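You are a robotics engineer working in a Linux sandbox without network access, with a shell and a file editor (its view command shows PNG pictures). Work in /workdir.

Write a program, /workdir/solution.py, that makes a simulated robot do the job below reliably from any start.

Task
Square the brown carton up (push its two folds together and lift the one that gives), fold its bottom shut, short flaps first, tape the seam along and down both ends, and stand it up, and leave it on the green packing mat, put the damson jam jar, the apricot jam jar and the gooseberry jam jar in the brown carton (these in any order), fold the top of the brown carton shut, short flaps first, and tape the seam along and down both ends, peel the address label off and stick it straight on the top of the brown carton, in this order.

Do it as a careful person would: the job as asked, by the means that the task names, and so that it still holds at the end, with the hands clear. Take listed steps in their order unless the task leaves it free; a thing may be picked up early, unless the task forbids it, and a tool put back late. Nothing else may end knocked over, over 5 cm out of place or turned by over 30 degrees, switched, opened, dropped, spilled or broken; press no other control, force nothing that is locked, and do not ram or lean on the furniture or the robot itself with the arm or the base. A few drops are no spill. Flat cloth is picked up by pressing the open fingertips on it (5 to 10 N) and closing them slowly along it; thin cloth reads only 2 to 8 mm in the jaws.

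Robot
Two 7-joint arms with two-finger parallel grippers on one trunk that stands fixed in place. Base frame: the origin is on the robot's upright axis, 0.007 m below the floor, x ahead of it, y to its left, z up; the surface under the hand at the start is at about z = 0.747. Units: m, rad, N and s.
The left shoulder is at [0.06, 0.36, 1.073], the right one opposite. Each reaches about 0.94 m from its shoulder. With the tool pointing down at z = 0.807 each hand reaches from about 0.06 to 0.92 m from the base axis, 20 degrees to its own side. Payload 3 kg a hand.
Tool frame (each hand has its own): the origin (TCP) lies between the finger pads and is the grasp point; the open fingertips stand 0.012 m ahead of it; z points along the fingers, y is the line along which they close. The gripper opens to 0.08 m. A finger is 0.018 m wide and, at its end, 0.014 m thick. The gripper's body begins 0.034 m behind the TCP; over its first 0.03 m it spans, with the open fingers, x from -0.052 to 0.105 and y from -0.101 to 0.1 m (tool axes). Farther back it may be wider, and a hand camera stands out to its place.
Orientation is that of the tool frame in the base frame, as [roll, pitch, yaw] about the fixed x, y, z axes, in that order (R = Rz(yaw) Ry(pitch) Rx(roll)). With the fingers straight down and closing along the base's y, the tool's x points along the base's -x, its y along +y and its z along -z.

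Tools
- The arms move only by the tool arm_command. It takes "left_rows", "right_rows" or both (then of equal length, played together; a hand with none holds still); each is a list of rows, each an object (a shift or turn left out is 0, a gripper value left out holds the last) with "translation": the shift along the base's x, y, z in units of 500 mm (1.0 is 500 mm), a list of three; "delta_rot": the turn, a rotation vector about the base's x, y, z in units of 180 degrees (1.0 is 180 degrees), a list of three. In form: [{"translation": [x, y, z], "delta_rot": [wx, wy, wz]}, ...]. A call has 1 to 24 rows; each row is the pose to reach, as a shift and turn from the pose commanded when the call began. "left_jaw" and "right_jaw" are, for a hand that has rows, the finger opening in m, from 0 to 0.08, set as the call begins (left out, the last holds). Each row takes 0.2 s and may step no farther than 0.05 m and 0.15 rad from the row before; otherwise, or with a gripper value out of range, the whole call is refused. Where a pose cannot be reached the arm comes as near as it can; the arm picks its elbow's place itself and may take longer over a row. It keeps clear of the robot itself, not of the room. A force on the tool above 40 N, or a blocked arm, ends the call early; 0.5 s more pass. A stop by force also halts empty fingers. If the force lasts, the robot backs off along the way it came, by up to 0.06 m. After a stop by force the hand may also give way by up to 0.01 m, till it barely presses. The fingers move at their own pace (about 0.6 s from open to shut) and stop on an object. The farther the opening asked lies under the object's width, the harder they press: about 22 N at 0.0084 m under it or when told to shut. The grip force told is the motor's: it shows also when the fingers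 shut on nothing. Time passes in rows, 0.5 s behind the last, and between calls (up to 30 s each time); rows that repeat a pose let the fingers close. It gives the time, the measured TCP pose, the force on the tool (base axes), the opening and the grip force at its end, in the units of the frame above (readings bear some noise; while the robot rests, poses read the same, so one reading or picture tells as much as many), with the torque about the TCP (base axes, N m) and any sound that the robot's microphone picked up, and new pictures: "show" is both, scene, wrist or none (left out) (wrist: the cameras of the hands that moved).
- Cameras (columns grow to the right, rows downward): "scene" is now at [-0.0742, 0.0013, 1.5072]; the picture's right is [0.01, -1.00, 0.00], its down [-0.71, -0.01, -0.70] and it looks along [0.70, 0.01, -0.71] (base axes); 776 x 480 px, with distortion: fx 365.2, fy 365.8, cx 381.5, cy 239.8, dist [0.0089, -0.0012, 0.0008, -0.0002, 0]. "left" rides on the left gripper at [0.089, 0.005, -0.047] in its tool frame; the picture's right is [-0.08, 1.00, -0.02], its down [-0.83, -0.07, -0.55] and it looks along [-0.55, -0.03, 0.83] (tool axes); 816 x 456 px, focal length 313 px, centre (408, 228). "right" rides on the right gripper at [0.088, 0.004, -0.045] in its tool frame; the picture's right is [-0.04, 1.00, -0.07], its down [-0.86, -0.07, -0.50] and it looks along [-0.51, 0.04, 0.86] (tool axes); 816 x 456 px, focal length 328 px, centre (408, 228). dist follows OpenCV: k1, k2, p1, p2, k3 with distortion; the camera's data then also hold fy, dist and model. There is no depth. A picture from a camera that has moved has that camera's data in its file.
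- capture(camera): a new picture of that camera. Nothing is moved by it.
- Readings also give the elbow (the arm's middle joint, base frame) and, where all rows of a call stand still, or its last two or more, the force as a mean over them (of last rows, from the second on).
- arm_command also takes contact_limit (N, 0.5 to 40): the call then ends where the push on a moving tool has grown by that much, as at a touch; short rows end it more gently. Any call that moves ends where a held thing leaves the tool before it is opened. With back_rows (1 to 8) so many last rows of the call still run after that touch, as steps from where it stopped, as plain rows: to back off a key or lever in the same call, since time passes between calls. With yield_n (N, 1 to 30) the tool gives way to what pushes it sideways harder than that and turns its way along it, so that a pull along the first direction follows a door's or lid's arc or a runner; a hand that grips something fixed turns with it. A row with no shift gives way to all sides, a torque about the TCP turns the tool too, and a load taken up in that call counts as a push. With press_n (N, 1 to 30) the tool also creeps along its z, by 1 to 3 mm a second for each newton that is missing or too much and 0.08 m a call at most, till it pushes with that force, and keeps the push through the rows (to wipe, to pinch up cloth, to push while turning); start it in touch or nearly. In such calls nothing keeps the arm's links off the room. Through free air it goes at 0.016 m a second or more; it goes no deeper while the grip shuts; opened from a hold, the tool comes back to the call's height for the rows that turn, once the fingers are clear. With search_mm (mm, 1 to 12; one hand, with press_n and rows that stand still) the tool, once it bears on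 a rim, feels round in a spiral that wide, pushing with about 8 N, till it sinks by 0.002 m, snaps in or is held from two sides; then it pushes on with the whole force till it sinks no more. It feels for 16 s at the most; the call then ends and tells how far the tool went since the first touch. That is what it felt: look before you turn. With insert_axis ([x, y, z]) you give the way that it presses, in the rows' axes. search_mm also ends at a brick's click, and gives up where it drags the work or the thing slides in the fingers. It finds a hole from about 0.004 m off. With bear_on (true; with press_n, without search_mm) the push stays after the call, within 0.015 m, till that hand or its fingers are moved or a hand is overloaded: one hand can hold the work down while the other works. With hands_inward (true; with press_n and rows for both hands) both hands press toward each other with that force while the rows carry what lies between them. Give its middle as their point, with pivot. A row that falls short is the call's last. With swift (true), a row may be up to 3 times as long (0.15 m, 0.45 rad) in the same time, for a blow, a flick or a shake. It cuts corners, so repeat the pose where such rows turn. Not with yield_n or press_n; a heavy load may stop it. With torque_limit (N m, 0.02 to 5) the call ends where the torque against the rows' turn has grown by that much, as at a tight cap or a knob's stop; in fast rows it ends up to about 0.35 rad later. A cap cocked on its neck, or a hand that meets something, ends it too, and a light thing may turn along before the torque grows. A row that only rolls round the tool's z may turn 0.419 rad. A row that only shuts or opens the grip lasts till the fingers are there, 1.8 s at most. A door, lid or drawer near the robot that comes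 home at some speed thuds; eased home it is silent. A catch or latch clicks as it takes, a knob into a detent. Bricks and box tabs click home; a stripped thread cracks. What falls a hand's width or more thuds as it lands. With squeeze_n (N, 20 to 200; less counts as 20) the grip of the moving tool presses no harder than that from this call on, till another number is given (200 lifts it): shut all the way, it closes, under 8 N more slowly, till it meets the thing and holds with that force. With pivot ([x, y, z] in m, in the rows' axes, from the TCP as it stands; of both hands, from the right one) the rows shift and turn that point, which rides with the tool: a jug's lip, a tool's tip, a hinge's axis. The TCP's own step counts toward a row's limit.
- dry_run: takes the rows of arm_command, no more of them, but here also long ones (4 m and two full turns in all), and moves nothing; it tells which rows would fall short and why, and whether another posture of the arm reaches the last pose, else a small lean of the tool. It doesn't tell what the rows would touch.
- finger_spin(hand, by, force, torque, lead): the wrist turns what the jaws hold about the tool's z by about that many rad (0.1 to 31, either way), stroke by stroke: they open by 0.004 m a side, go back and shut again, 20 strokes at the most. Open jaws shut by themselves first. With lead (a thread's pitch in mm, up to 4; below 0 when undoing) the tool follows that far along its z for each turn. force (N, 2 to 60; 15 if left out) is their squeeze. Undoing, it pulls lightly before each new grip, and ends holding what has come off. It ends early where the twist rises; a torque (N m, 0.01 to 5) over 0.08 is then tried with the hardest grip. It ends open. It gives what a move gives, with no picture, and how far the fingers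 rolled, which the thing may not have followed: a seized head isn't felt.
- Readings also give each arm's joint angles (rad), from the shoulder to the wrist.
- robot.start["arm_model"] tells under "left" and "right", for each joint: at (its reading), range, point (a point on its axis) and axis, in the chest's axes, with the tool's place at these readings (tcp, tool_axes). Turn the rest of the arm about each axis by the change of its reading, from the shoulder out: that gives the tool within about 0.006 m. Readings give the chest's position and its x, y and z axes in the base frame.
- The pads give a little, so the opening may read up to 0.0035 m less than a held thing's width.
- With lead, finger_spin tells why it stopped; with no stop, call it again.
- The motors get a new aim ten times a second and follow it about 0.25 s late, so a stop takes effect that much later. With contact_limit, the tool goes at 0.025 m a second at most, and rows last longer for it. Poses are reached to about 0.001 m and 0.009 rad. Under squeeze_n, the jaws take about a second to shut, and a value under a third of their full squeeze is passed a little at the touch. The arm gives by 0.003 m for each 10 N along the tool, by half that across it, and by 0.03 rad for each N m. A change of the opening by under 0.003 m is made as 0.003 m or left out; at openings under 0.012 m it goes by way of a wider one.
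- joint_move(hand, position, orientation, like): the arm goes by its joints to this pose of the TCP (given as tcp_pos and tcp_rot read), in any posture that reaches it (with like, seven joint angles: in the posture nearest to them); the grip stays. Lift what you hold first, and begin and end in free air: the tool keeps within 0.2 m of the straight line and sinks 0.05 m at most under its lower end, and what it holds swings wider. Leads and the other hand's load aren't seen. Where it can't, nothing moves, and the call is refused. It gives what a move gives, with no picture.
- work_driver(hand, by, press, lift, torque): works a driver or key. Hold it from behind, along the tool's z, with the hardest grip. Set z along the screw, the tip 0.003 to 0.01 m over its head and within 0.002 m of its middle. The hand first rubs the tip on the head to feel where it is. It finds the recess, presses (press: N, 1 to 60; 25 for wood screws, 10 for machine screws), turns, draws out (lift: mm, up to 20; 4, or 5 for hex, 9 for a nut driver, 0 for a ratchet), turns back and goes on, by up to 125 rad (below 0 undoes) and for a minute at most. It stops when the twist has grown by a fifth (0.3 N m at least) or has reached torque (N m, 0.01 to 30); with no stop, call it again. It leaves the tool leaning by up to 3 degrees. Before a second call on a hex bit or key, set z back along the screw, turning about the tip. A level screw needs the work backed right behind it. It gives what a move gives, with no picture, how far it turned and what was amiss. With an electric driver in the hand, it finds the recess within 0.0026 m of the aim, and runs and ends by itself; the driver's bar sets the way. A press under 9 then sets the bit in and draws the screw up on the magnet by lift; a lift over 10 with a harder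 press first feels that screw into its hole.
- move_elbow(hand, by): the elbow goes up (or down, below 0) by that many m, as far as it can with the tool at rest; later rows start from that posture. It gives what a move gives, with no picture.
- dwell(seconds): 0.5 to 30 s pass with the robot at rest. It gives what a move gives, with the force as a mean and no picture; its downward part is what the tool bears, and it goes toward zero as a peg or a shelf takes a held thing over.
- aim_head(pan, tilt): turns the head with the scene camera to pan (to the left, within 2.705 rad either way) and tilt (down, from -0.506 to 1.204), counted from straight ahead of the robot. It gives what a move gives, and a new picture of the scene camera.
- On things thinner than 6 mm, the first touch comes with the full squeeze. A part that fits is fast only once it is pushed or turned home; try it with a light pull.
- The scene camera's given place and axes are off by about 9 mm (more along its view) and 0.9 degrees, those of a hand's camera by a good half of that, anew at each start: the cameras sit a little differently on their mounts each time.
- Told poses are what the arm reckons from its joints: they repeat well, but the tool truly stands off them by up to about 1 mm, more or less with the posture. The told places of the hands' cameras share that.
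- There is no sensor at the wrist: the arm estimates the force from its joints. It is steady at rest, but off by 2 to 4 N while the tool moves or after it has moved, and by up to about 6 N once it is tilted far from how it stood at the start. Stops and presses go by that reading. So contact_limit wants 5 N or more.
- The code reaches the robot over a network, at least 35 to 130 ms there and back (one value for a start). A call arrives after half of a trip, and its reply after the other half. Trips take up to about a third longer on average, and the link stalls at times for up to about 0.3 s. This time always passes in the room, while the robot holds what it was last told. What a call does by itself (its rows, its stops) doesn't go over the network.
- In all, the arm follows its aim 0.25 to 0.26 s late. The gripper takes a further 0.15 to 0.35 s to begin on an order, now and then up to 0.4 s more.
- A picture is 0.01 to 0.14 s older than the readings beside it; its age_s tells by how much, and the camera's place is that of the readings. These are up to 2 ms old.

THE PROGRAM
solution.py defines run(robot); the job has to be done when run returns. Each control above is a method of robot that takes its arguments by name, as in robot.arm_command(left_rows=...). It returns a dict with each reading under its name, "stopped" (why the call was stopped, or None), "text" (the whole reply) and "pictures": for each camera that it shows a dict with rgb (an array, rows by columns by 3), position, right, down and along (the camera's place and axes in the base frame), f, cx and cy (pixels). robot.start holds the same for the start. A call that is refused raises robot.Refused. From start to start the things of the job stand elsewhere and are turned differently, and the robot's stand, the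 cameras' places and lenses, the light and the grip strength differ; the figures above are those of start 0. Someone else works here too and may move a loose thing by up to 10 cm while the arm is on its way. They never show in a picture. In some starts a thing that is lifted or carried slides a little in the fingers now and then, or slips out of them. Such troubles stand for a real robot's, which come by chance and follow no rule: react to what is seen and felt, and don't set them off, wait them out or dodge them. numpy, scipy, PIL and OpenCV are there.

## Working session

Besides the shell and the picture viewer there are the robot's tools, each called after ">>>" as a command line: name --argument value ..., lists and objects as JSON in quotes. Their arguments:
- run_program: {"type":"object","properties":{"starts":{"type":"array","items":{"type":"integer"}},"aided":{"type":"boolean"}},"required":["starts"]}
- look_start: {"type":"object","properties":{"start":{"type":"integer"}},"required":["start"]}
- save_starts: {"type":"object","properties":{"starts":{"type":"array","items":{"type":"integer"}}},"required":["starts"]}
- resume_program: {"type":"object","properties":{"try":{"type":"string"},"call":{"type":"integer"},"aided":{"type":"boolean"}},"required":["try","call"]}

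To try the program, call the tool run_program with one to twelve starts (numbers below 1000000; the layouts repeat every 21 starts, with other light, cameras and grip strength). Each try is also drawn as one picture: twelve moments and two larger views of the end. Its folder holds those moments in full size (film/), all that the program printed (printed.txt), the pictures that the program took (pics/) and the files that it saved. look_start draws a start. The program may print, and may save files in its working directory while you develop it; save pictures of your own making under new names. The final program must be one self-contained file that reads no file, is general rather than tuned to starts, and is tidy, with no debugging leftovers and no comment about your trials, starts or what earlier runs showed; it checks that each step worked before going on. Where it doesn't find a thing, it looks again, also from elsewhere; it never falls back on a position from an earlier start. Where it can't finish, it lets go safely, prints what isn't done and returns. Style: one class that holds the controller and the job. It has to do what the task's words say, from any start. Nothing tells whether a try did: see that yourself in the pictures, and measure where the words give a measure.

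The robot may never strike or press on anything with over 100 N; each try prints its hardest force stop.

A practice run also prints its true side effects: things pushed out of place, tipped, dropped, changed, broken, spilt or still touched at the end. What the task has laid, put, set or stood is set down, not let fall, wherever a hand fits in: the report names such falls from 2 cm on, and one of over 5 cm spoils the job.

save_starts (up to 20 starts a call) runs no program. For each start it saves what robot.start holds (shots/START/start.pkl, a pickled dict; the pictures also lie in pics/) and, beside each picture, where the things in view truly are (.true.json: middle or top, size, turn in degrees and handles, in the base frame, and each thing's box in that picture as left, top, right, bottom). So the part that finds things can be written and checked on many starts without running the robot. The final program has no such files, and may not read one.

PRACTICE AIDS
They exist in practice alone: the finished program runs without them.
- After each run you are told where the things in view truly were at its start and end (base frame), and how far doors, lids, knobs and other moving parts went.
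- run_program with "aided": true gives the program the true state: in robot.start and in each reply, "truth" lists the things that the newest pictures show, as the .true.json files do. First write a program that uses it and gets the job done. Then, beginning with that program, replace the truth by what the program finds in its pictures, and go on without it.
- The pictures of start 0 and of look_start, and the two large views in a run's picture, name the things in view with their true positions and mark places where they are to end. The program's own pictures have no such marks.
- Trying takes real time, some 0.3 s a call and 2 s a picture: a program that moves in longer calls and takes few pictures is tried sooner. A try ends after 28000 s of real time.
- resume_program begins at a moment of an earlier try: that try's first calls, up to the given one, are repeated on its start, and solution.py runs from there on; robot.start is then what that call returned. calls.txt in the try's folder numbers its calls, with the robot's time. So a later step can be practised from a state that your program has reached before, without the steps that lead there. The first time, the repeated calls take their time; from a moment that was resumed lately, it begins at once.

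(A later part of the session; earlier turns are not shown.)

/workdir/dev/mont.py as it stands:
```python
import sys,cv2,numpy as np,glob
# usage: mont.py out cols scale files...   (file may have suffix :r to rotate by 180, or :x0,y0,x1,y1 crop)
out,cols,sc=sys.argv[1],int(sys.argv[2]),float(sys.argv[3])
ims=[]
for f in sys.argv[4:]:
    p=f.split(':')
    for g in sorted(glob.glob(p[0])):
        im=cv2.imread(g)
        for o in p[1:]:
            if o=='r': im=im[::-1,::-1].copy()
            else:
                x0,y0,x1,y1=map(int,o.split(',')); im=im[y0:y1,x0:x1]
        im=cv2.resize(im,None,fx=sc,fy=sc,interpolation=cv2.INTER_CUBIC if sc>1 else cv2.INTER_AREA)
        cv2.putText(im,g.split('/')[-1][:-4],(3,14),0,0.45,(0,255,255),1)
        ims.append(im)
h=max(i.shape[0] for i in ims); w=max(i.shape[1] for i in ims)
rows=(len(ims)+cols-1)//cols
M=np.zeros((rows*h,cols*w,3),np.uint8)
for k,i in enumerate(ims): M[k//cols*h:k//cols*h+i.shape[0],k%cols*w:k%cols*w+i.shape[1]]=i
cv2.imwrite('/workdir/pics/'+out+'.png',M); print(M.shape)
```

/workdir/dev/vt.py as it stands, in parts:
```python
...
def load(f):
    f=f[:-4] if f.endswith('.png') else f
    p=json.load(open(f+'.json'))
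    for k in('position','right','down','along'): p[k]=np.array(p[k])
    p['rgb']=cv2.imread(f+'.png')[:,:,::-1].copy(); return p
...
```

View /workdir/pics/m.png

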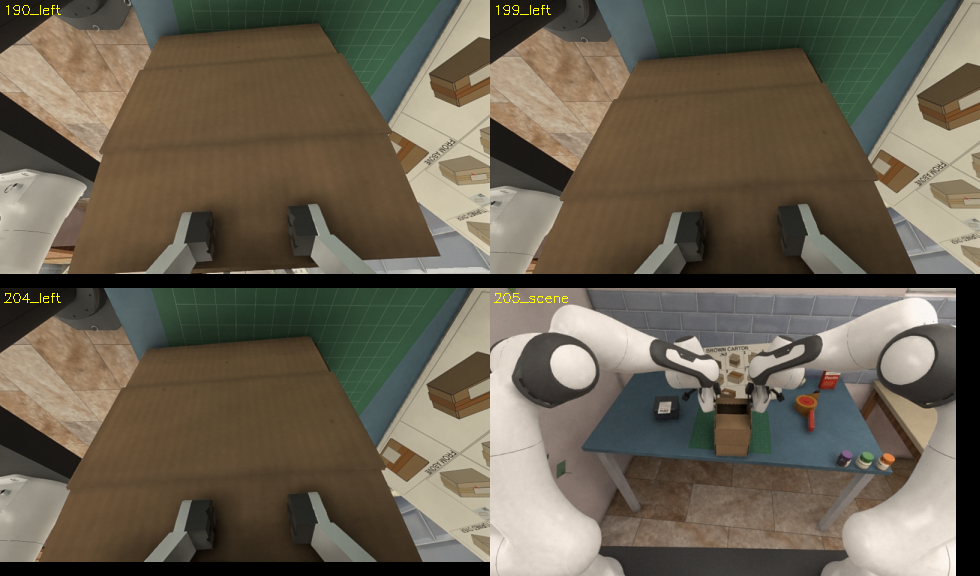

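```bash
cd /workdir
python3 - <<'EOF'
import pickle,numpy as np
def H(r):
    f=open(f'runs/{r}/hist.pkl','rb');o=[]
    while True:
        try:o.append(pickle.load(f))
        except EOFError:return o
for i,o in enumerate(H('020_start0')):
    if i>23 and 'left_wrist_force' in o: print(i,o['left_wrist_force'],o['right_wrist_force'],round(o['left_wrist_force'][2]+o['right_wrist_force'][2],1),o['left_tcp_pos'][2])
EOF
```

```text
24 [-0.8, 0.5, 1.7] [0.6, -1.1, 2.4] 4.1 0.962
25 [-1.2, -0.5, 1.3] [-2.4, 0.7, 0.5] 1.8 0.9618
26 [-0.7, -0.1, 2.3] [-2.6, 0.1, 0.2] 2.5 0.841
27 [-2.0, 11.8, 4.3] [-3.0, -10.7, 4.3] 8.6 0.8421
28 [0.4, 10.7, -0.5] [-3.8, -11.0, 0.1] -0.4 0.8479
30 [-1.0, 11.1, 0.0] [-2.9, -10.5, 1.4] 1.4 0.8787
32 [-1.2, 10.7, 0.2] [-1.8, -10.5, -0.5] -0.3 0.9021
34 [-0.5, 10.6, 1.8] [-2.2, -10.0, 0.8] 2.6 0.9036
36 [-1.5, 9.9, 0.2] [-4.1, -11.0, 2.3] 2.5 0.8728
38 [-0.3, 10.1, 1.5] [-2.1, -10.1, 1.5] 3.0 0.8654
39 [-0.2, -0.7, 1.1] [-2.7, -0.8, 0.3] 1.4 0.8661
40 [-1.2, -0.6, 1.6] [-2.7, -0.5, -0.3] 1.3 0.9858
```

```bash
cd /workdir && ls && ls dev
```

```text
__pycache__
dev
pics
runs
shots
solution.py
start0
e1.py
e2.py
e3.py
e4.py
e5.py
e6.py
e7.py
e8.py
go.sh
kin2.py
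lay.py
lib0.py
lib1.py
mont.py
prim.py
see.sh
vt.py
```

```bash
cd /workdir && cat dev/lib1.py && cat dev/go.sh dev/see.sh
```

```text
import numpy as np, cv2, json, pickle
from scipy.spatial.transform import Rotation as Rot
np.set_printoptions(precision=4, suppress=True, linewidth=200)
def unit(v):
    v=np.asarray(v,float); return v/np.linalg.norm(v)
def rv(axis,a): return Rot.from_rotvec(unit(axis)*a).as_matrix()
def frame(z,y=None,x=None):
    z=unit(z)
    if y is not None:
        y=np.asarray(y,float); y=unit(y-z*(y@z)); x=np.cross(y,z)
    else:
        x=np.asarray(x,float); x=unit(x-z*(x@z)); y=np.cross(z,x)
    return np.column_stack([x,y,z])
X,Y,Z=np.eye(3)
D=np.pi/180
def down(yaw): return frame(-Z,y=[-np.sin(yaw),np.cos(yaw),0])
def V(*a): return np.array(a,float)
def tip(pt,R,off): return (pt-R@V(*off),R)
LO=V(-2.86,-1.728,-2.86,0.105,-2.86,-0.576,-3.648); HI=V(2.86,1.728,2.86,3.037,2.86,3.124,2.077)
def sang(a,b,n): return np.arctan2((np.cross(a,b)*n).sum(-1),(a*b).sum(-1))
def postures(h,p,R,n=230):
    m=V(1,-1 if h=='left' else 1,1); p=p*m; x=R[:,0]*m; z=R[:,2]*m; y=np.cross(z,x)
    S=V(0.06,-0.36,1.073); q7=np.tile(np.linspace(LO[6],HI[6],n),2); br=np.repeat([1,-1],n)
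    x6=-np.outer(np.cos(q7),x)+np.outer(np.sin(q7),y); n6=np.cross(x6,z)
    W=p-0.207*z-0.088*x6; d=W-S
    with np.errstate(invalid='ignore'):
        q4=0.467+np.arccos(((d*d).sum(1)-0.3266**2-0.3928**2)/(2*0.3266*0.3928))
        df=0.384+0.316*np.cos(q4)+0.0825*np.sin(q4); dp=-0.0825-0.316*np.sin(q4)+0.0825*np.cos(q4)
        a,b=d@z,(d*x6).sum(1); q6=(np.arctan2(b,a)+br*np.arccos(df/np.hypot(a,b))+np.pi)%(2*np.pi)-np.pi
        f=np.outer(np.cos(q6),z)+x6*np.sin(q6)[:,None]; fp=(d-f*df[:,None])/dp[:,None]; n4=np.cross(f,fp)
        g=f*np.cos(q4)[:,None]-fp*np.sin(q4)[:,None]
        s=np.sign(np.cross(Z,g)[:,0]*n4[:,0]+np.cross(Z,g)[:,1]*n4[:,1])
        q1=np.arctan2(s*g[:,1],s*g[:,0]); q2=s*np.arccos(g[:,2])
        q=np.column_stack([q1,q2,sang(np.column_stack([-np.sin(q1),np.cos(q1),0*q1]),n4,g),q4,sang(n4,n6,f),q6,q7])
        mg=np.minimum(q-LO,HI-q).min(1); ok=mg>0
    E=W-0.384*f+0.0825*fp
    return dict(q=q[ok],mg=mg[ok],E=(E*m)[ok],W=(W*m)[ok],f=(f*m)[ok],n6=(n6*m)[ok],n4=(n4*m)[ok])
def bestq(h,p,R,near=None):
    P=postures(h,p,R)
    if not len(P['q']): return None
    sc=P['E'][:,2]+0.5*np.minimum(P['mg'],0.5)-0.03*abs(P['q'][:,4])
    if near is not None: sc=sc-0.3*np.linalg.norm(P['q']-near,axis=1)**2
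    i=sc.argmax(); return {k:v[i] for k,v in P.items()}
def spheres(p,R,b,jaw=0.04):
    x,y,z=R.T; O7=p-0.207*z; W,f,n6=b['W'],b['f'],b['n6']
    S=[(b['E'],0.09)]+[(W-t*f,0.06) for t in(0.38,0.3,0.22)]+[(W-t*f+0.085*n6,0.05) for t in(0,0.06,0.12)]+[(W,0.055),(O7,0.052),(O7+0.06*z,0.047)]
    S+=[(p+R@V(0,t,-0.066),0.036) for t in(-0.07,-0.035,0,0.035,0.07)]+[(p+R@V(0.085,t,-0.06),0.024) for t in(-0.02,0.02)]
    S+=[(p+R@V(0,t*(jaw/2+0.008),zz),0.011) for t in(-1,1) for zz in(0.002,-0.02)]
    return np.array([s[0] for s in S]),np.array([s[1] for s in S])
def chk(h,poses,zt=0.747,tag=''):
    near=None;out=[]
    for p,R in poses:
        b=bestq(h,p,R,near)
        if b is None: print(tag,'  NONE',p); out.append(None); continue
        near=b['q']; C,r=spheres(p,R,b); low=C[:,2]-r-zt
        print(tag,' q',b['q'].round(2),'mg %.2f Ez %.2f armlow %.3f handlow %.3f'%(b['mg'],b['E'][2],low[:10].min(),low[10:17].min()),'W',b['W'].round(2))
        out.append((C,r))
    return out
def gap(A,B): return (np.linalg.norm(A[0][:,None]-B[0][None],axis=2)-A[1][:,None]-B[1][None]).min()
LOG=open('log.txt','w')
def log(*a): print(*a,file=LOG,flush=True)
class Base:
    def __init__(s,robot,model=None):
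        s.r=robot; s.last=robot.start
        if 'left_tcp_pos' not in s.last: s.last=robot.dwell(seconds=0.5)
        s.cmd={h:s.meas(h) for h in('left','right')}
        s.T={}; s.fresh=set(); s.n=0; s.mounts={}; s.hist=[]
        s.take(robot.start); s.n=0
    def take(s,o):
        s.n+=1
        if 'left_tcp_pos' in o: s.last=o
        tr=o.get('truth')
        if tr:
            for t in tr: s.T[t['name']]=t; s.fresh.add(t['name'])
        for h,pic in o.get('pictures',{}).items():
            if h!='scene' and h not in s.mounts:
                p0,R0=s.meas(h); C=R0.T@np.column_stack([pic['right'],pic['down'],pic['along']])
                s.mounts[h]=(R0.T@(pic['position']-p0),Rot.from_matrix(C).as_matrix())
        with open('hist.pkl','ab') as f: pickle.dump({k:v for k,v in o.items() if k!='pictures'},f)
        return o
    def meas(s,h):
        return np.array(s.last[h+'_tcp_pos']),Rot.from_euler('xyz',s.last[h+'_tcp_rot']).as_matrix()
    def move(s,left=None,right=None,step=0.04,turn=0.13,**kw):
        return s.via(left=[left] if left else None,right=[right] if right else None,step=step,turn=turn,**kw)
    def via(s,left=None,right=None,step=0.04,turn=0.13,**kw):
        goals={h:[s.cmd[h]]+list(g) for h,g in(('left',left),('right',right)) if g is not None}
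        paths={h:[] for h in goals}
        for i in range(1,len(next(iter(goals.values())))):
            n=1
            for h,g in goals.items():
                n=max(n,int(np.ceil(np.linalg.norm(g[i][0]-g[i-1][0])/step)),int(np.ceil(Rot.from_matrix(g[i][1]@g[i-1][1].T).magnitude()/turn)))
            for h,g in goals.items():
                (p0,R0),(p,R)=g[i-1],g[i]; w=Rot.from_matrix(R@R0.T).as_rotvec()
                paths[h]+=[(p0+(np.asarray(p)-p0)*k/n,Rot.from_rotvec(w*k/n).as_matrix()@R0) for k in range(1,n+1)]
        return s.play(paths,**kw)
    def play(s,paths,**kw):
        n=len(next(iter(paths.values())))
        for i in range(0,n,24):
            a={}
            for h,P in paths.items():
                p0,R0=s.cmd[h]
                a[h+'_rows']=[dict(translation=list(map(float,(p-p0)/0.5)),delta_rot=list(map(float,Rot.from_matrix(R@R0.T).as_rotvec()/np.pi))) for p,R in P[i:i+24]]
            s.fresh=set()
            o=s.take(s.r.arm_command(**a,**kw))
            if not kw.get('show'): s.fresh=set()
            for h,P in paths.items(): s.cmd[h]=P[i:i+24][-1]
            ex=s.extra(o)
            if ex: log('  !',s.n,*ex)
            if o['stopped'] or 'out of reach' in o['text']:
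                for h in (('left','right') if 'passed its limit' in o['text'] else paths): s.cmd[h]=s.meas(h)
                break
        return o
    def extra(s,o): return [l for l in o['text'].split('\n') if not l.startswith(('t:','left_','right_','chest','head pan','stops so far')) and 'joints allow' not in l and 'as was asked' not in l]
    def jm(s,h,p,R,like=None):
        b=bestq(h,p,R); q=like if like is not None else None if b is None else b['q']
        kw={} if q is None else dict(like=list(map(float,q)))
        o=s.take(s.r.joint_move(hand=h,position=list(map(float,p)),orientation=list(map(float,Rot.from_matrix(R).as_euler('xyz'))),**kw))
        log('  jm',h,None if q is None else np.round(q,2),np.round(o[h+'_joint angles'],2),*s.extra(o))
        s.cmd[h]=(np.array(p),R); return o
    def cap(s,*cs):
        for c in cs: o=s.take(s.r.capture(camera=c))
        return o
    def campose(s,h,pos,tgt,up):
        if h not in s.mounts: s.cap(h)
        c,C=s.mounts[h]
        W=frame(np.array(tgt)-np.array(pos),y=-np.array(up,float))
        R=W@C.T
        return np.array(pos)-R@c,R
    def hold(s,h,n=3,**kw): return s.play({h:[s.cmd[h]]*n},**kw)
    def jaw(s,h,w,n=1,**kw): return s.play({h:[s.cmd[h]]*n},**{h+'_jaw':w},**kw)
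    def by(s,h,d,**kw): return s.move(**{h:(s.cmd[h][0]+d,s.cmd[h][1])},**kw)
    def rep(s,h,tag=''):
        o=s.last; p,R=s.meas(h)
        log(s.n,tag,h[0],p.round(3),'e',((p-s.cmd[h][0])*1000).round(1),'F',o[h+'_wrist_force'],'w',o[h+'_grip_width'],o[h+'_gripper_force'],'q',np.round(o[h+'_joint angles'],1))
    def tr(s,*names):
        for n in names:
            for k,t in s.T.items():
                if n in k: log('   T','' if k in s.fresh else 'OLD',{a:b for a,b in t.items() if a not in('box','moves','shut_open','size')})
    def ang(s,tag=''):
        log(s.n,tag,'A',' '.join('%s=%g'%(''.join(w[0] for w in k.replace('brown carton ','').replace(' flap','').split()),t['now']) for k,t in sorted(s.T.items()) if 'now' in t and k in s.fresh))
#!/bin/bash
cd /workdir; cat dev/lib1.py dev/prim.py "$@" > solution.py; python3 -m py_compile solution.py; date
#!/bin/bash
# see.sh [scale] [cols] : log and the hand pictures of the last run
cd /workdir; R=$(ls -d runs/* | tail -1); echo $R; date; cat $R/log.txt | cut -c1-260; grep -A12 Traceback $R/printed.txt
python3 dev/mont.py m ${2:-3} ${1:-0.6} $(ls $R/pics/*.png | grep -v /000_ | grep -E "${3:-left|right}") $(ls $R/pics/*scene.png | tail -1)
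```

```bash
cd /workdir && cat dev/prim.py && cat dev/e8.py && cat dev/e7.py && cat dev/e5.py
```

```text
SG={'left':1,'right':-1}
def flat(v): return unit(V(v[0],v[1],0))
def hd(a): return V(np.cos(a),np.sin(a),0)
def wrap(a): return (a+np.pi)%(2*np.pi)-np.pi
class Fail(Exception): pass
def pivots(th):
    u=V(-np.cos(th),np.sin(th),0); n=V(-np.sin(th),-np.cos(th),0); P={}
    for e,g in(('top',1),('bottom',-1)):
        P['front '+e]=(V(0,-0.0718,0.048*g),-g*X); P['back '+e]=(V(0,-0.0682,0.048*g)+0.14*u,g*X)
        P['right '+e]=(V(-0.1,-0.07,0.0443*g)+0.07*u+0.0018*n,g*u); P['left '+e]=(V(0.1,-0.07,0.0443*g)+0.07*u-0.0018*n,-g*u)
    return P
class Job(Base):
    def box(s,*cams):
        s.fresh=set(); s.cap(*(cams or ('scene',)))
        for n,f in(('left',lambda a:a),('right',lambda a:a),('back',lambda a:180-a)):
            if 'brown carton %s wall'%n in s.fresh: s.th=f(s.T['brown carton %s wall'%n]['now'])*D
        th=getattr(s,'th',np.pi/2); A=[];B=[]
        for k,(p,ax) in pivots(th).items():
            n='brown carton '+k+' flap'
            if n in s.fresh:
                t=s.T[n]
                for e in(-0.05,0.05): A.append(p+e*ax); B.append(V(*t['pivot'])+e*V(*t['axis']))
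        s.ang()
        if len(A)<6: log('   box unseen'); return getattr(s,'c',None),getattr(s,'B',None)
        A=np.array(A);B=np.array(B); R,e=Rot.align_vectors(B-B.mean(0),A-A.mean(0)); R=R.as_matrix()
        o=B.mean(0)-R@A.mean(0); s.O=o+R@V(0,-0.0718,0)
        s.c,s.B=o+R@V(-0.07*np.cos(th),0.07*np.sin(th)-0.07,0),R
        log('   box',s.c,'l',R[:,0].round(2),'a',R[:,2].round(2),'res %.3f'%e)
        return s.c,s.B
    def both(s,f,args,**kw):
        return s.via(left=[f('left',*a) for a in args],right=[f('right',*a) for a in args],**kw)
    def rep2(s,tag=''): s.rep('left',tag); s.rep('right',tag)
    def F(s,h): return V(*s.last[h+'_wrist_force'])
    def rest(s,*hs):
        for h in hs or SG: s.jm(h,V(0.42,SG[h]*0.42,1.08),down(0))
    def survey(s):
        s.rest(); s.box()
        m=s.T['green packing mat']; s.mat=V(*m['top']); s.zt=s.mat[2]; s.ma=hd((m['yaw']+90)*D); s.ml=np.cross(Z,s.ma)
        if 'red tape gun' not in s.T:
            s.move(right=(s.mat+V(-0.1,-0.35,0.3),down(0))); s.cap('right')
        if 'label feeder' not in s.T: s.cap('left')
        g=s.T['red tape gun']; s.G0=rv(Z,g['yaw']*D); s.ro=V(*g['centre'])+s.G0@V(0.152,-0.05,0)
        f=s.T['label feeder']; s.feeder=V(*f['centre']); s.fR=rv(Z,(f['yaw']+90)*D)
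        s.jars={n:V(*t['centre']) for n,t in s.T.items() if n.endswith('jam jar')}
        log('STATE',{k:np.round(getattr(s,k),4).tolist() for k in('mat','zt','ma','ml','G0','ro','feeder','fR')})
    def gun_gap(s,P):
        q=(P-s.ro)@s.G0
        return np.min([np.hypot(q[:,0]-x,q[:,1]-y)-r for x,y,r in[(-0.111,0.063,0.056),(-0.05,0.035,0.04),(-0.01,0.015,0.028)]+[(x,0.034,0.015) for x in np.linspace(-0.29,-0.17,6)]],0)
    def feeder_gap(s,P):
        q=abs((P-s.feeder)@s.fR+V(0.012,0,0))[:,:2]-V(0.072,0.06)
    def park(s):
        cand=np.array([s.mat+s.ma*x+s.ml*y for x in np.arange(-0.17,0.1,0.01) for y in np.arange(-0.64,-0.46,0.01)]); cand=cand[s.gun_gap(cand)>0.085]
        for n in sorted(s.jars,key=lambda n:s.jars[n][1]):
            c=s.jars[n]; to=cand[np.argmin(cand@(s.ma*2+s.ml))]; cand=cand[np.linalg.norm(cand-to,axis=1)>0.078]
            oth=[v for k,v in s.jars.items() if k!=n]
            def yaw(p):
                def sc(a):
                    f=np.array([p+hd(a+np.pi/2)*e for e in(-0.05,0.05)])
                    return min(0.03,min(np.hypot(*(f-o)[:,:2].T).min() for o in oth)-0.026,s.gun_gap(f).min())-0.004*abs(a+0.3)
                return max(np.arange(-60,121,10)*D,key=sc)
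            g=V(c[0],c[1],s.zt+0.056); t=V(to[0],to[1],s.zt+0.0565); R=down(yaw(c)); R2=down(yaw(to))
            s.via(right=[(g+0.1*Z,R),(g,R)],right_jaw=0.08); s.jaw('right',0,squeeze_n=200); s.rep('right',n)
            s.via(right=[(g+0.08*Z,R),(t+0.08*Z,R2),(t+0.01*Z,R2)]); s.move(right=(t,R2),step=0.005); s.rep('right',n); s.jaw('right',0.08); s.by('right',0.1*Z)
            s.jars[n]=to
    def touch(s,h,d,limit=6):
        o=s.by(h,d,step=0.003,contact_limit=limit); return s.meas(h)[0] if o['stopped'] else None
    def station(s):
        body=[(a,l) for a in np.linspace(-0.118,0.118,7) for l in(0.155,-0.29)]+[(a,l) for a in(-0.035,0,0.035) for l in(0.19,0.225,-0.33,-0.36)]
        best=None
        for x in np.arange(-0.15,0.06,0.01):
            for y in np.arange(-0.1,0.13,0.01):
                for yaw in np.arange(-16,17,4)*D:
                    a=hd(yaw); l=np.cross(Z,a); O=s.mat+s.ma*x+s.ml*y; P=O+np.array(body)@np.array([a,l])
                    g=min(s.feeder_gap(P).min(),s.gun_gap(P).min()+0.015,0.03)
                    sc=g-0.03*abs(yaw)-0.05*abs(x+0.08)-0.02*abs(y-0.05)
                    if best is None or sc>best[0]: best=(sc,g,O,yaw)
        log('station',best); return best[2:]
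    def drag(s):
        O,yaw=s.station()
        for i in range(4):
            s.box('scene','right'); a=flat(s.B[:,2]); y0=np.arctan2(a[1],a[0]); dy=wrap(yaw-y0)
            if abs(dy)<4*D and np.linalg.norm((s.O-O)[:2])<0.01: return
            m=s.O-0.06*np.cross(Z,a); m[2]=s.zt; m2=O-0.06*hd(yaw+np.pi/2)
            h0=wrap(2*(y0+dy/2+np.pi/2-1.0))/2+1.0-dy/2
            s.via(right=[(m+0.12*Z,down(h0)),(m+0.035*Z,down(h0))],right_jaw=0.08)
            p=s.touch('right',-0.025*Z); m[2]=m2[2]=p[2]-0.0045; s.move(right=(m,down(h0))); s.rep('right','press')
            n=int(abs(dy)/(35*D)+0.7); way=[(m+(m2-m)*k,down(h0+np.clip(dy,-0.15,0.15)*k*(n<2))) for k in(0.5,1)]; h1=h0+np.clip(dy,-0.15,0.15)*(n<2)
            way+=[(m2+0.025*(hd(2*np.pi*n*k+np.pi)+X),down(h1+(h0+dy-h1)*k)) for k in np.linspace(0,1,12*n+1)[1:]]
            s.via(right=way,step=0.014); s.rep('right','dragged'); s.by('right',0.22*Z)
    def square(s):
        a=flat(s.B[:,2]); l=np.cross(Z,a); O=V(s.O[0],s.O[1],s.zt); dz={'left':0,'right':0}
        def P(h,y,z,t): return tip(O+l*y+Z*(z+dz[h]),frame(-Z*np.cos(t*D)-SG[h]*l*np.sin(t*D),x=SG[h]*l),(-0.009,0,0.012))
        for h,y,t in(('right',-0.252,4),('left',0.112,8)):
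            s.jm(h,*P(h,y,0.15,t)); s.move(**{h:P(h,y,0.012,t),h+'_jaw':0.05},step=0.03)
            p=s.touch(h,-0.025*Z); dz[h]=p[2]-P(h,y,0,t)[0][2]; s.move(**{h:P(h,y,0.001,t)}); log('dz',h,dz[h])
        dz['left']-=0.0015; dz['right']-=0.0005
        s.move(left=P('left',0.107,0.002,8),right=P('right',-0.247,0.009,4)); s.move(left=P('left',0.093,0.002,8),right=P('right',-0.232,0.009,4),step=0.004); s.rep2('pinch')
        def at(h,t):
            k=min(1,t*D/0.6); sh=-0.035*np.clip((t-25)/45,0,1)
            if h=='left': return P(h,0.093+0.006*k+sh+np.interp(t,(68,84,92),(0,0.012,0.024)),0.002+0.005*k,8+10*k)
            return P(h,-0.092-0.007*k-0.14*np.cos(t*D)+sh,0.004+0.14*np.sin(t*D)-0.005*k+np.interp(t,(100,135),(0,0.002)),4)
        for t0,t1 in((2,16),(16,50),(50,92)):
            s.play({h:[at(h,t) for t in np.arange(t0+2,t1+1,2)] for h in SG}); s.rep2('arc'); s.box('right')
        p,R=s.cmd['left']; s.via(left=[(p+0.01*l,R),(p+0.02*l+0.1*Z,R),(p+0.17*l+0.17*Z,R)])
        s.play(dict(right=[at('right',t) for t in np.arange(94,135,2)])); s.rep('right'); s.box()
        s.by('right',0.03*Z-0.03*l,step=0.006); s.by('right',0.1*Z-0.15*l,step=0.02); s.box()
    def flip(s,c,l,grip,rho,turn,c2,lift,tau=(20,20),jaw=0.07,bite=0.006):
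        # c centre, l axis (to the left), grip offset (forward, up) from the centre; rho hands' roll (toward the robot +), turn: + takes the top away
        f=np.cross(l,Z)
        def pose(h,gap,k,cc):
            o=SG[h]*l; Q=rv(l,turn*k*D); t=(tau[0]+k*(tau[1]-tau[0]))*D
            R0=Q@rv(l,-rho*D)@frame(-o,x=Z); R=Q@rv(l,-rho*D)@frame(-o*np.cos(t)-Z*np.sin(t),x=Z)
            e=0.0085*np.sign(t)
            return tip(cc+Q@(f*grip[0]+Z*grip[1])+o*(0.1045+gap)+R0[:,0]*e,R,(e,0,0.0115))
        for h in SG: s.jm(h,*pose(h,0.06,0,c+0.12*Z))
        s.both(pose,[(0.035,0,c)],left_jaw=jaw,right_jaw=jaw); s.rep2('beside'); f0=(s.F('left')-s.F('right'))@l/2
        s.both(pose,[(-bite,0,c)],step=0.006); s.rep2('squeeze')
        ks=np.linspace(0,1,13)
        way=[(-bite,0,c+0.008*Z)]+[(-bite,k,c+(c2-c)*k+Z*(0.008+lift*np.sin(np.pi*k)**0.8)) for k in ks[1:-1]]+[(-bite,1,c2+0.008*Z)]
        for w in (way[:1],way[1:3],way[3:6],way[6:9],way[9:]):
            o=s.both(pose,w,step=0.008,turn=0.05); fs=(s.F('left')-s.F('right'))@l/2-f0; log('squeeze',fs); s.box()
            if o['stopped'] or fs<4:
                k,cc=w[-1][1:]; s.both(pose,[(0.05,k,cc)],step=0.005); s.both(pose,[(0.08,k,cc+0.1*Z)]); s.box(); return False
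        s.both(pose,[(-bite,1,c2)],step=0.004); s.rep2('down')
        s.both(pose,[(0.03,1,c2)],step=0.008); s.both(pose,[(0.06,1,c2+0.12*Z)]); s.box(); return True
    def flip1(s):
        for i in range(3):
            if s.flip(s.c,flat(s.B[:,0]),(0,0.015),40,90,V(0.65,s.mat[1]-0.02,s.zt+0.119),0.04): return
        raise Fail('flip')
    def fold(s,c,e,half,rim,path,tilt=30,jaw=0.08,first=True,step=0.008):
        # both hands push the flaps at +-e; path: (outward of the hinge, above it) of the inner finger's inner tip edge
        def pose(h,o,z):
            out=SG[h]*e
            R=frame(-Z*np.cos(tilt*D)-out*np.sin(tilt*D),y=e)
            return tip(V(c[0],c[1],rim+z)+out*(half+o),R,(0,-SG[h]*jaw/2,0.012))
        if first:
            for h in SG: s.jm(h,*pose(h,path[0][0],0.16))
            s.both(pose,path[:1],left_jaw=jaw,right_jaw=jaw)
        s.both(pose,path,step=step); s.rep2('fold')
    def state0(s):
        s.mat=V(0.713,-0.044,0.747); s.zt=0.747; s.ma=hd(-5*D); s.ml=np.cross(Z,s.ma); s.G0=rv(Z,-13*D); s.ro=V(0.828,-0.441,0.776)+s.G0@V(0.152,-0.05,0); s.feeder=V(0.818,0.292,0.784); s.fR=rv(Z,5*D)
    def wait(s,t):
        while t>0: s.take(s.r.dwell(seconds=min(t,30))); t-=30
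    def swing(s,h,c,e,top,ang,c2,y):
        R=frame(-Z,y=y); g=V(c[0],c[1],top-0.014)+e*0.0718
        s.jm(h,g+0.08*Z,R); s.move(**{h:(g,R),h+'_jaw':0.04},step=0.02); s.jaw(h,0); s.rep(h,'pinch')
        s.via(**{h:[(V(*(c+(c2-c)*k)[:2],g[2])+rv(Z,ang*k)@e*0.0718,rv(Z,ang*k)@R) for k in np.linspace(0,1,9)[1:]]},step=0.015,turn=0.1)
        s.jaw(h,0.04); s.by(h,0.08*Z)
    def fold2(s,c,e,half,rim,path,jaw=0.04,first=True,step=0.008):
        # both fingers on the flap, cameras outward; path: (flap angle, radius, tilt)
        def pose(h,a,r,t,up=0):
            out=SG[h]*e; a*=D; R=frame(-Z*np.cos(t*D)-out*np.sin(t*D),x=out)
            return tip(V(c[0],c[1],rim+up)+out*half+r*(Z*np.cos(a)-out*np.sin(a))+0.0018*(out*np.cos(a)+Z*np.sin(a)),R,(-0.0085,0,0.012))
        if first:
            for h in SG: s.jm(h,*pose(h,*path[0],0.1))
            s.both(pose,path[:1],left_jaw=jaw,right_jaw=jaw)
        s.both(pose,path,step=step); s.rep2('fold')
def run(robot):
    s=Job(robot); s.survey(); s.park(); s.drag(); s.square(); s.flip1()
def run(robot):
    s=Job(robot); s.state0(); zt=s.zt
    c=V(0.641,-0.04,0.866); e=Y; r=c[2]+0.048
    s.fold2(c,e,0.0718,r,[(-20,0.055,20),(0,0.052,20),(15,0.052,20)]); s.box('left','scene')
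    s.fold2(c,e,0.0718,r,[(30,0.05,20)],first=False); s.box()
    s.fold2(c,e,0.0718,r,[(45,0.048,20),(60,0.045,20)],first=False); s.box()
    s.fold2(c,e,0.0718,r,[(75,0.045,20),(88,0.045,20)],first=False); s.box()
    s.fold2(c,e,0.0718,r,[(95,0.045,20)],first=False); s.box('left','scene'); s.wait(12); s.rep2('held'); s.box()
    s.fold2(c,e,0.0718,r,[(75,0.045,20),(60,0.045,20),(45,0.048,20),(30,0.05,20)],first=False); s.box('left','scene')
def run(robot):
    s=Base(robot); zt=0.747
    yaw=-13*D; G0=np.column_stack([V(np.cos(yaw),np.sin(yaw),0),V(-np.sin(yaw),np.cos(yaw),0),Z])
    ro=V(0.828,-0.441,0.776)+G0@V(0.152,-0.050,0)
    t=25*D
    Rh=frame(V(np.sin(t),0,-np.cos(t)),y=Y); ph=V(-0.186,0.034,0)
    def hand(p,G): return (p+G@ph,G@Rh)
    def gun(d,phi):
        phi=phi*D; gx=-np.cos(phi)*d-np.sin(phi)*Z; gz=np.cross(Z,d); return np.column_stack([gx,np.cross(gz,gx),gz])
    s.via(right=[hand(ro+0.12*Z,G0),hand(ro+0.02*Z,G0)],right_jaw=0.05); s.move(right=hand(ro,G0),step=0.005); s.rep('right')
    s.jaw('right',0,squeeze_n=200); s.rep('right')
    s.move(right=hand(ro+0.15*Z,G0),step=0.02); s.hold('right'); s.rep('right'); s.cap('right','scene'); s.tr('gun')
    d=-X
    p=V(0.77,-0.15,zt+0.012+0.012)
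    s.via(right=[hand(V(0.85,-0.25,0.95),gun(d,20)),hand(p+0.03*Z,gun(d,50))]); s.hold('right'); s.rep('right'); log(s.last['right_joint angles'])
    s.jm('left',V(0.68,0.02,0.9),frame(-Z,x=Y))
    s.move(left=(V(0.68,0.02,0.79),frame(V(0,-0.2,-1),x=Y))); s.move(left=(V(0.68,0.02,0.767),frame(V(0,-0.2,-1),x=Y)),step=0.005); s.rep('left')
    s.cap('left','scene'); s.tr('gun')
    s.move(right=hand(p-0.02*Z,gun(d,50)),step=0.004,contact_limit=5); s.hold('right'); s.rep('right','touch'); s.cap('left','scene'); s.tr('gun','tape')
    for i in range(4):
        s.by('right',0.03*d,step=0.006); s.hold('right'); s.rep('right'); s.cap('scene'); s.tr('tape')
    s.by('right',0.04*Z,step=0.006); s.hold('right'); s.rep('right'); s.cap('scene'); s.tr('tape')
    s.by('left',0.1*Z); s.move(left=s.campose('left',V(0.68,0.06,0.9),V(0.68,-0.15,0.8),-Z)); s.cap('left'); s.tr('tape')
```

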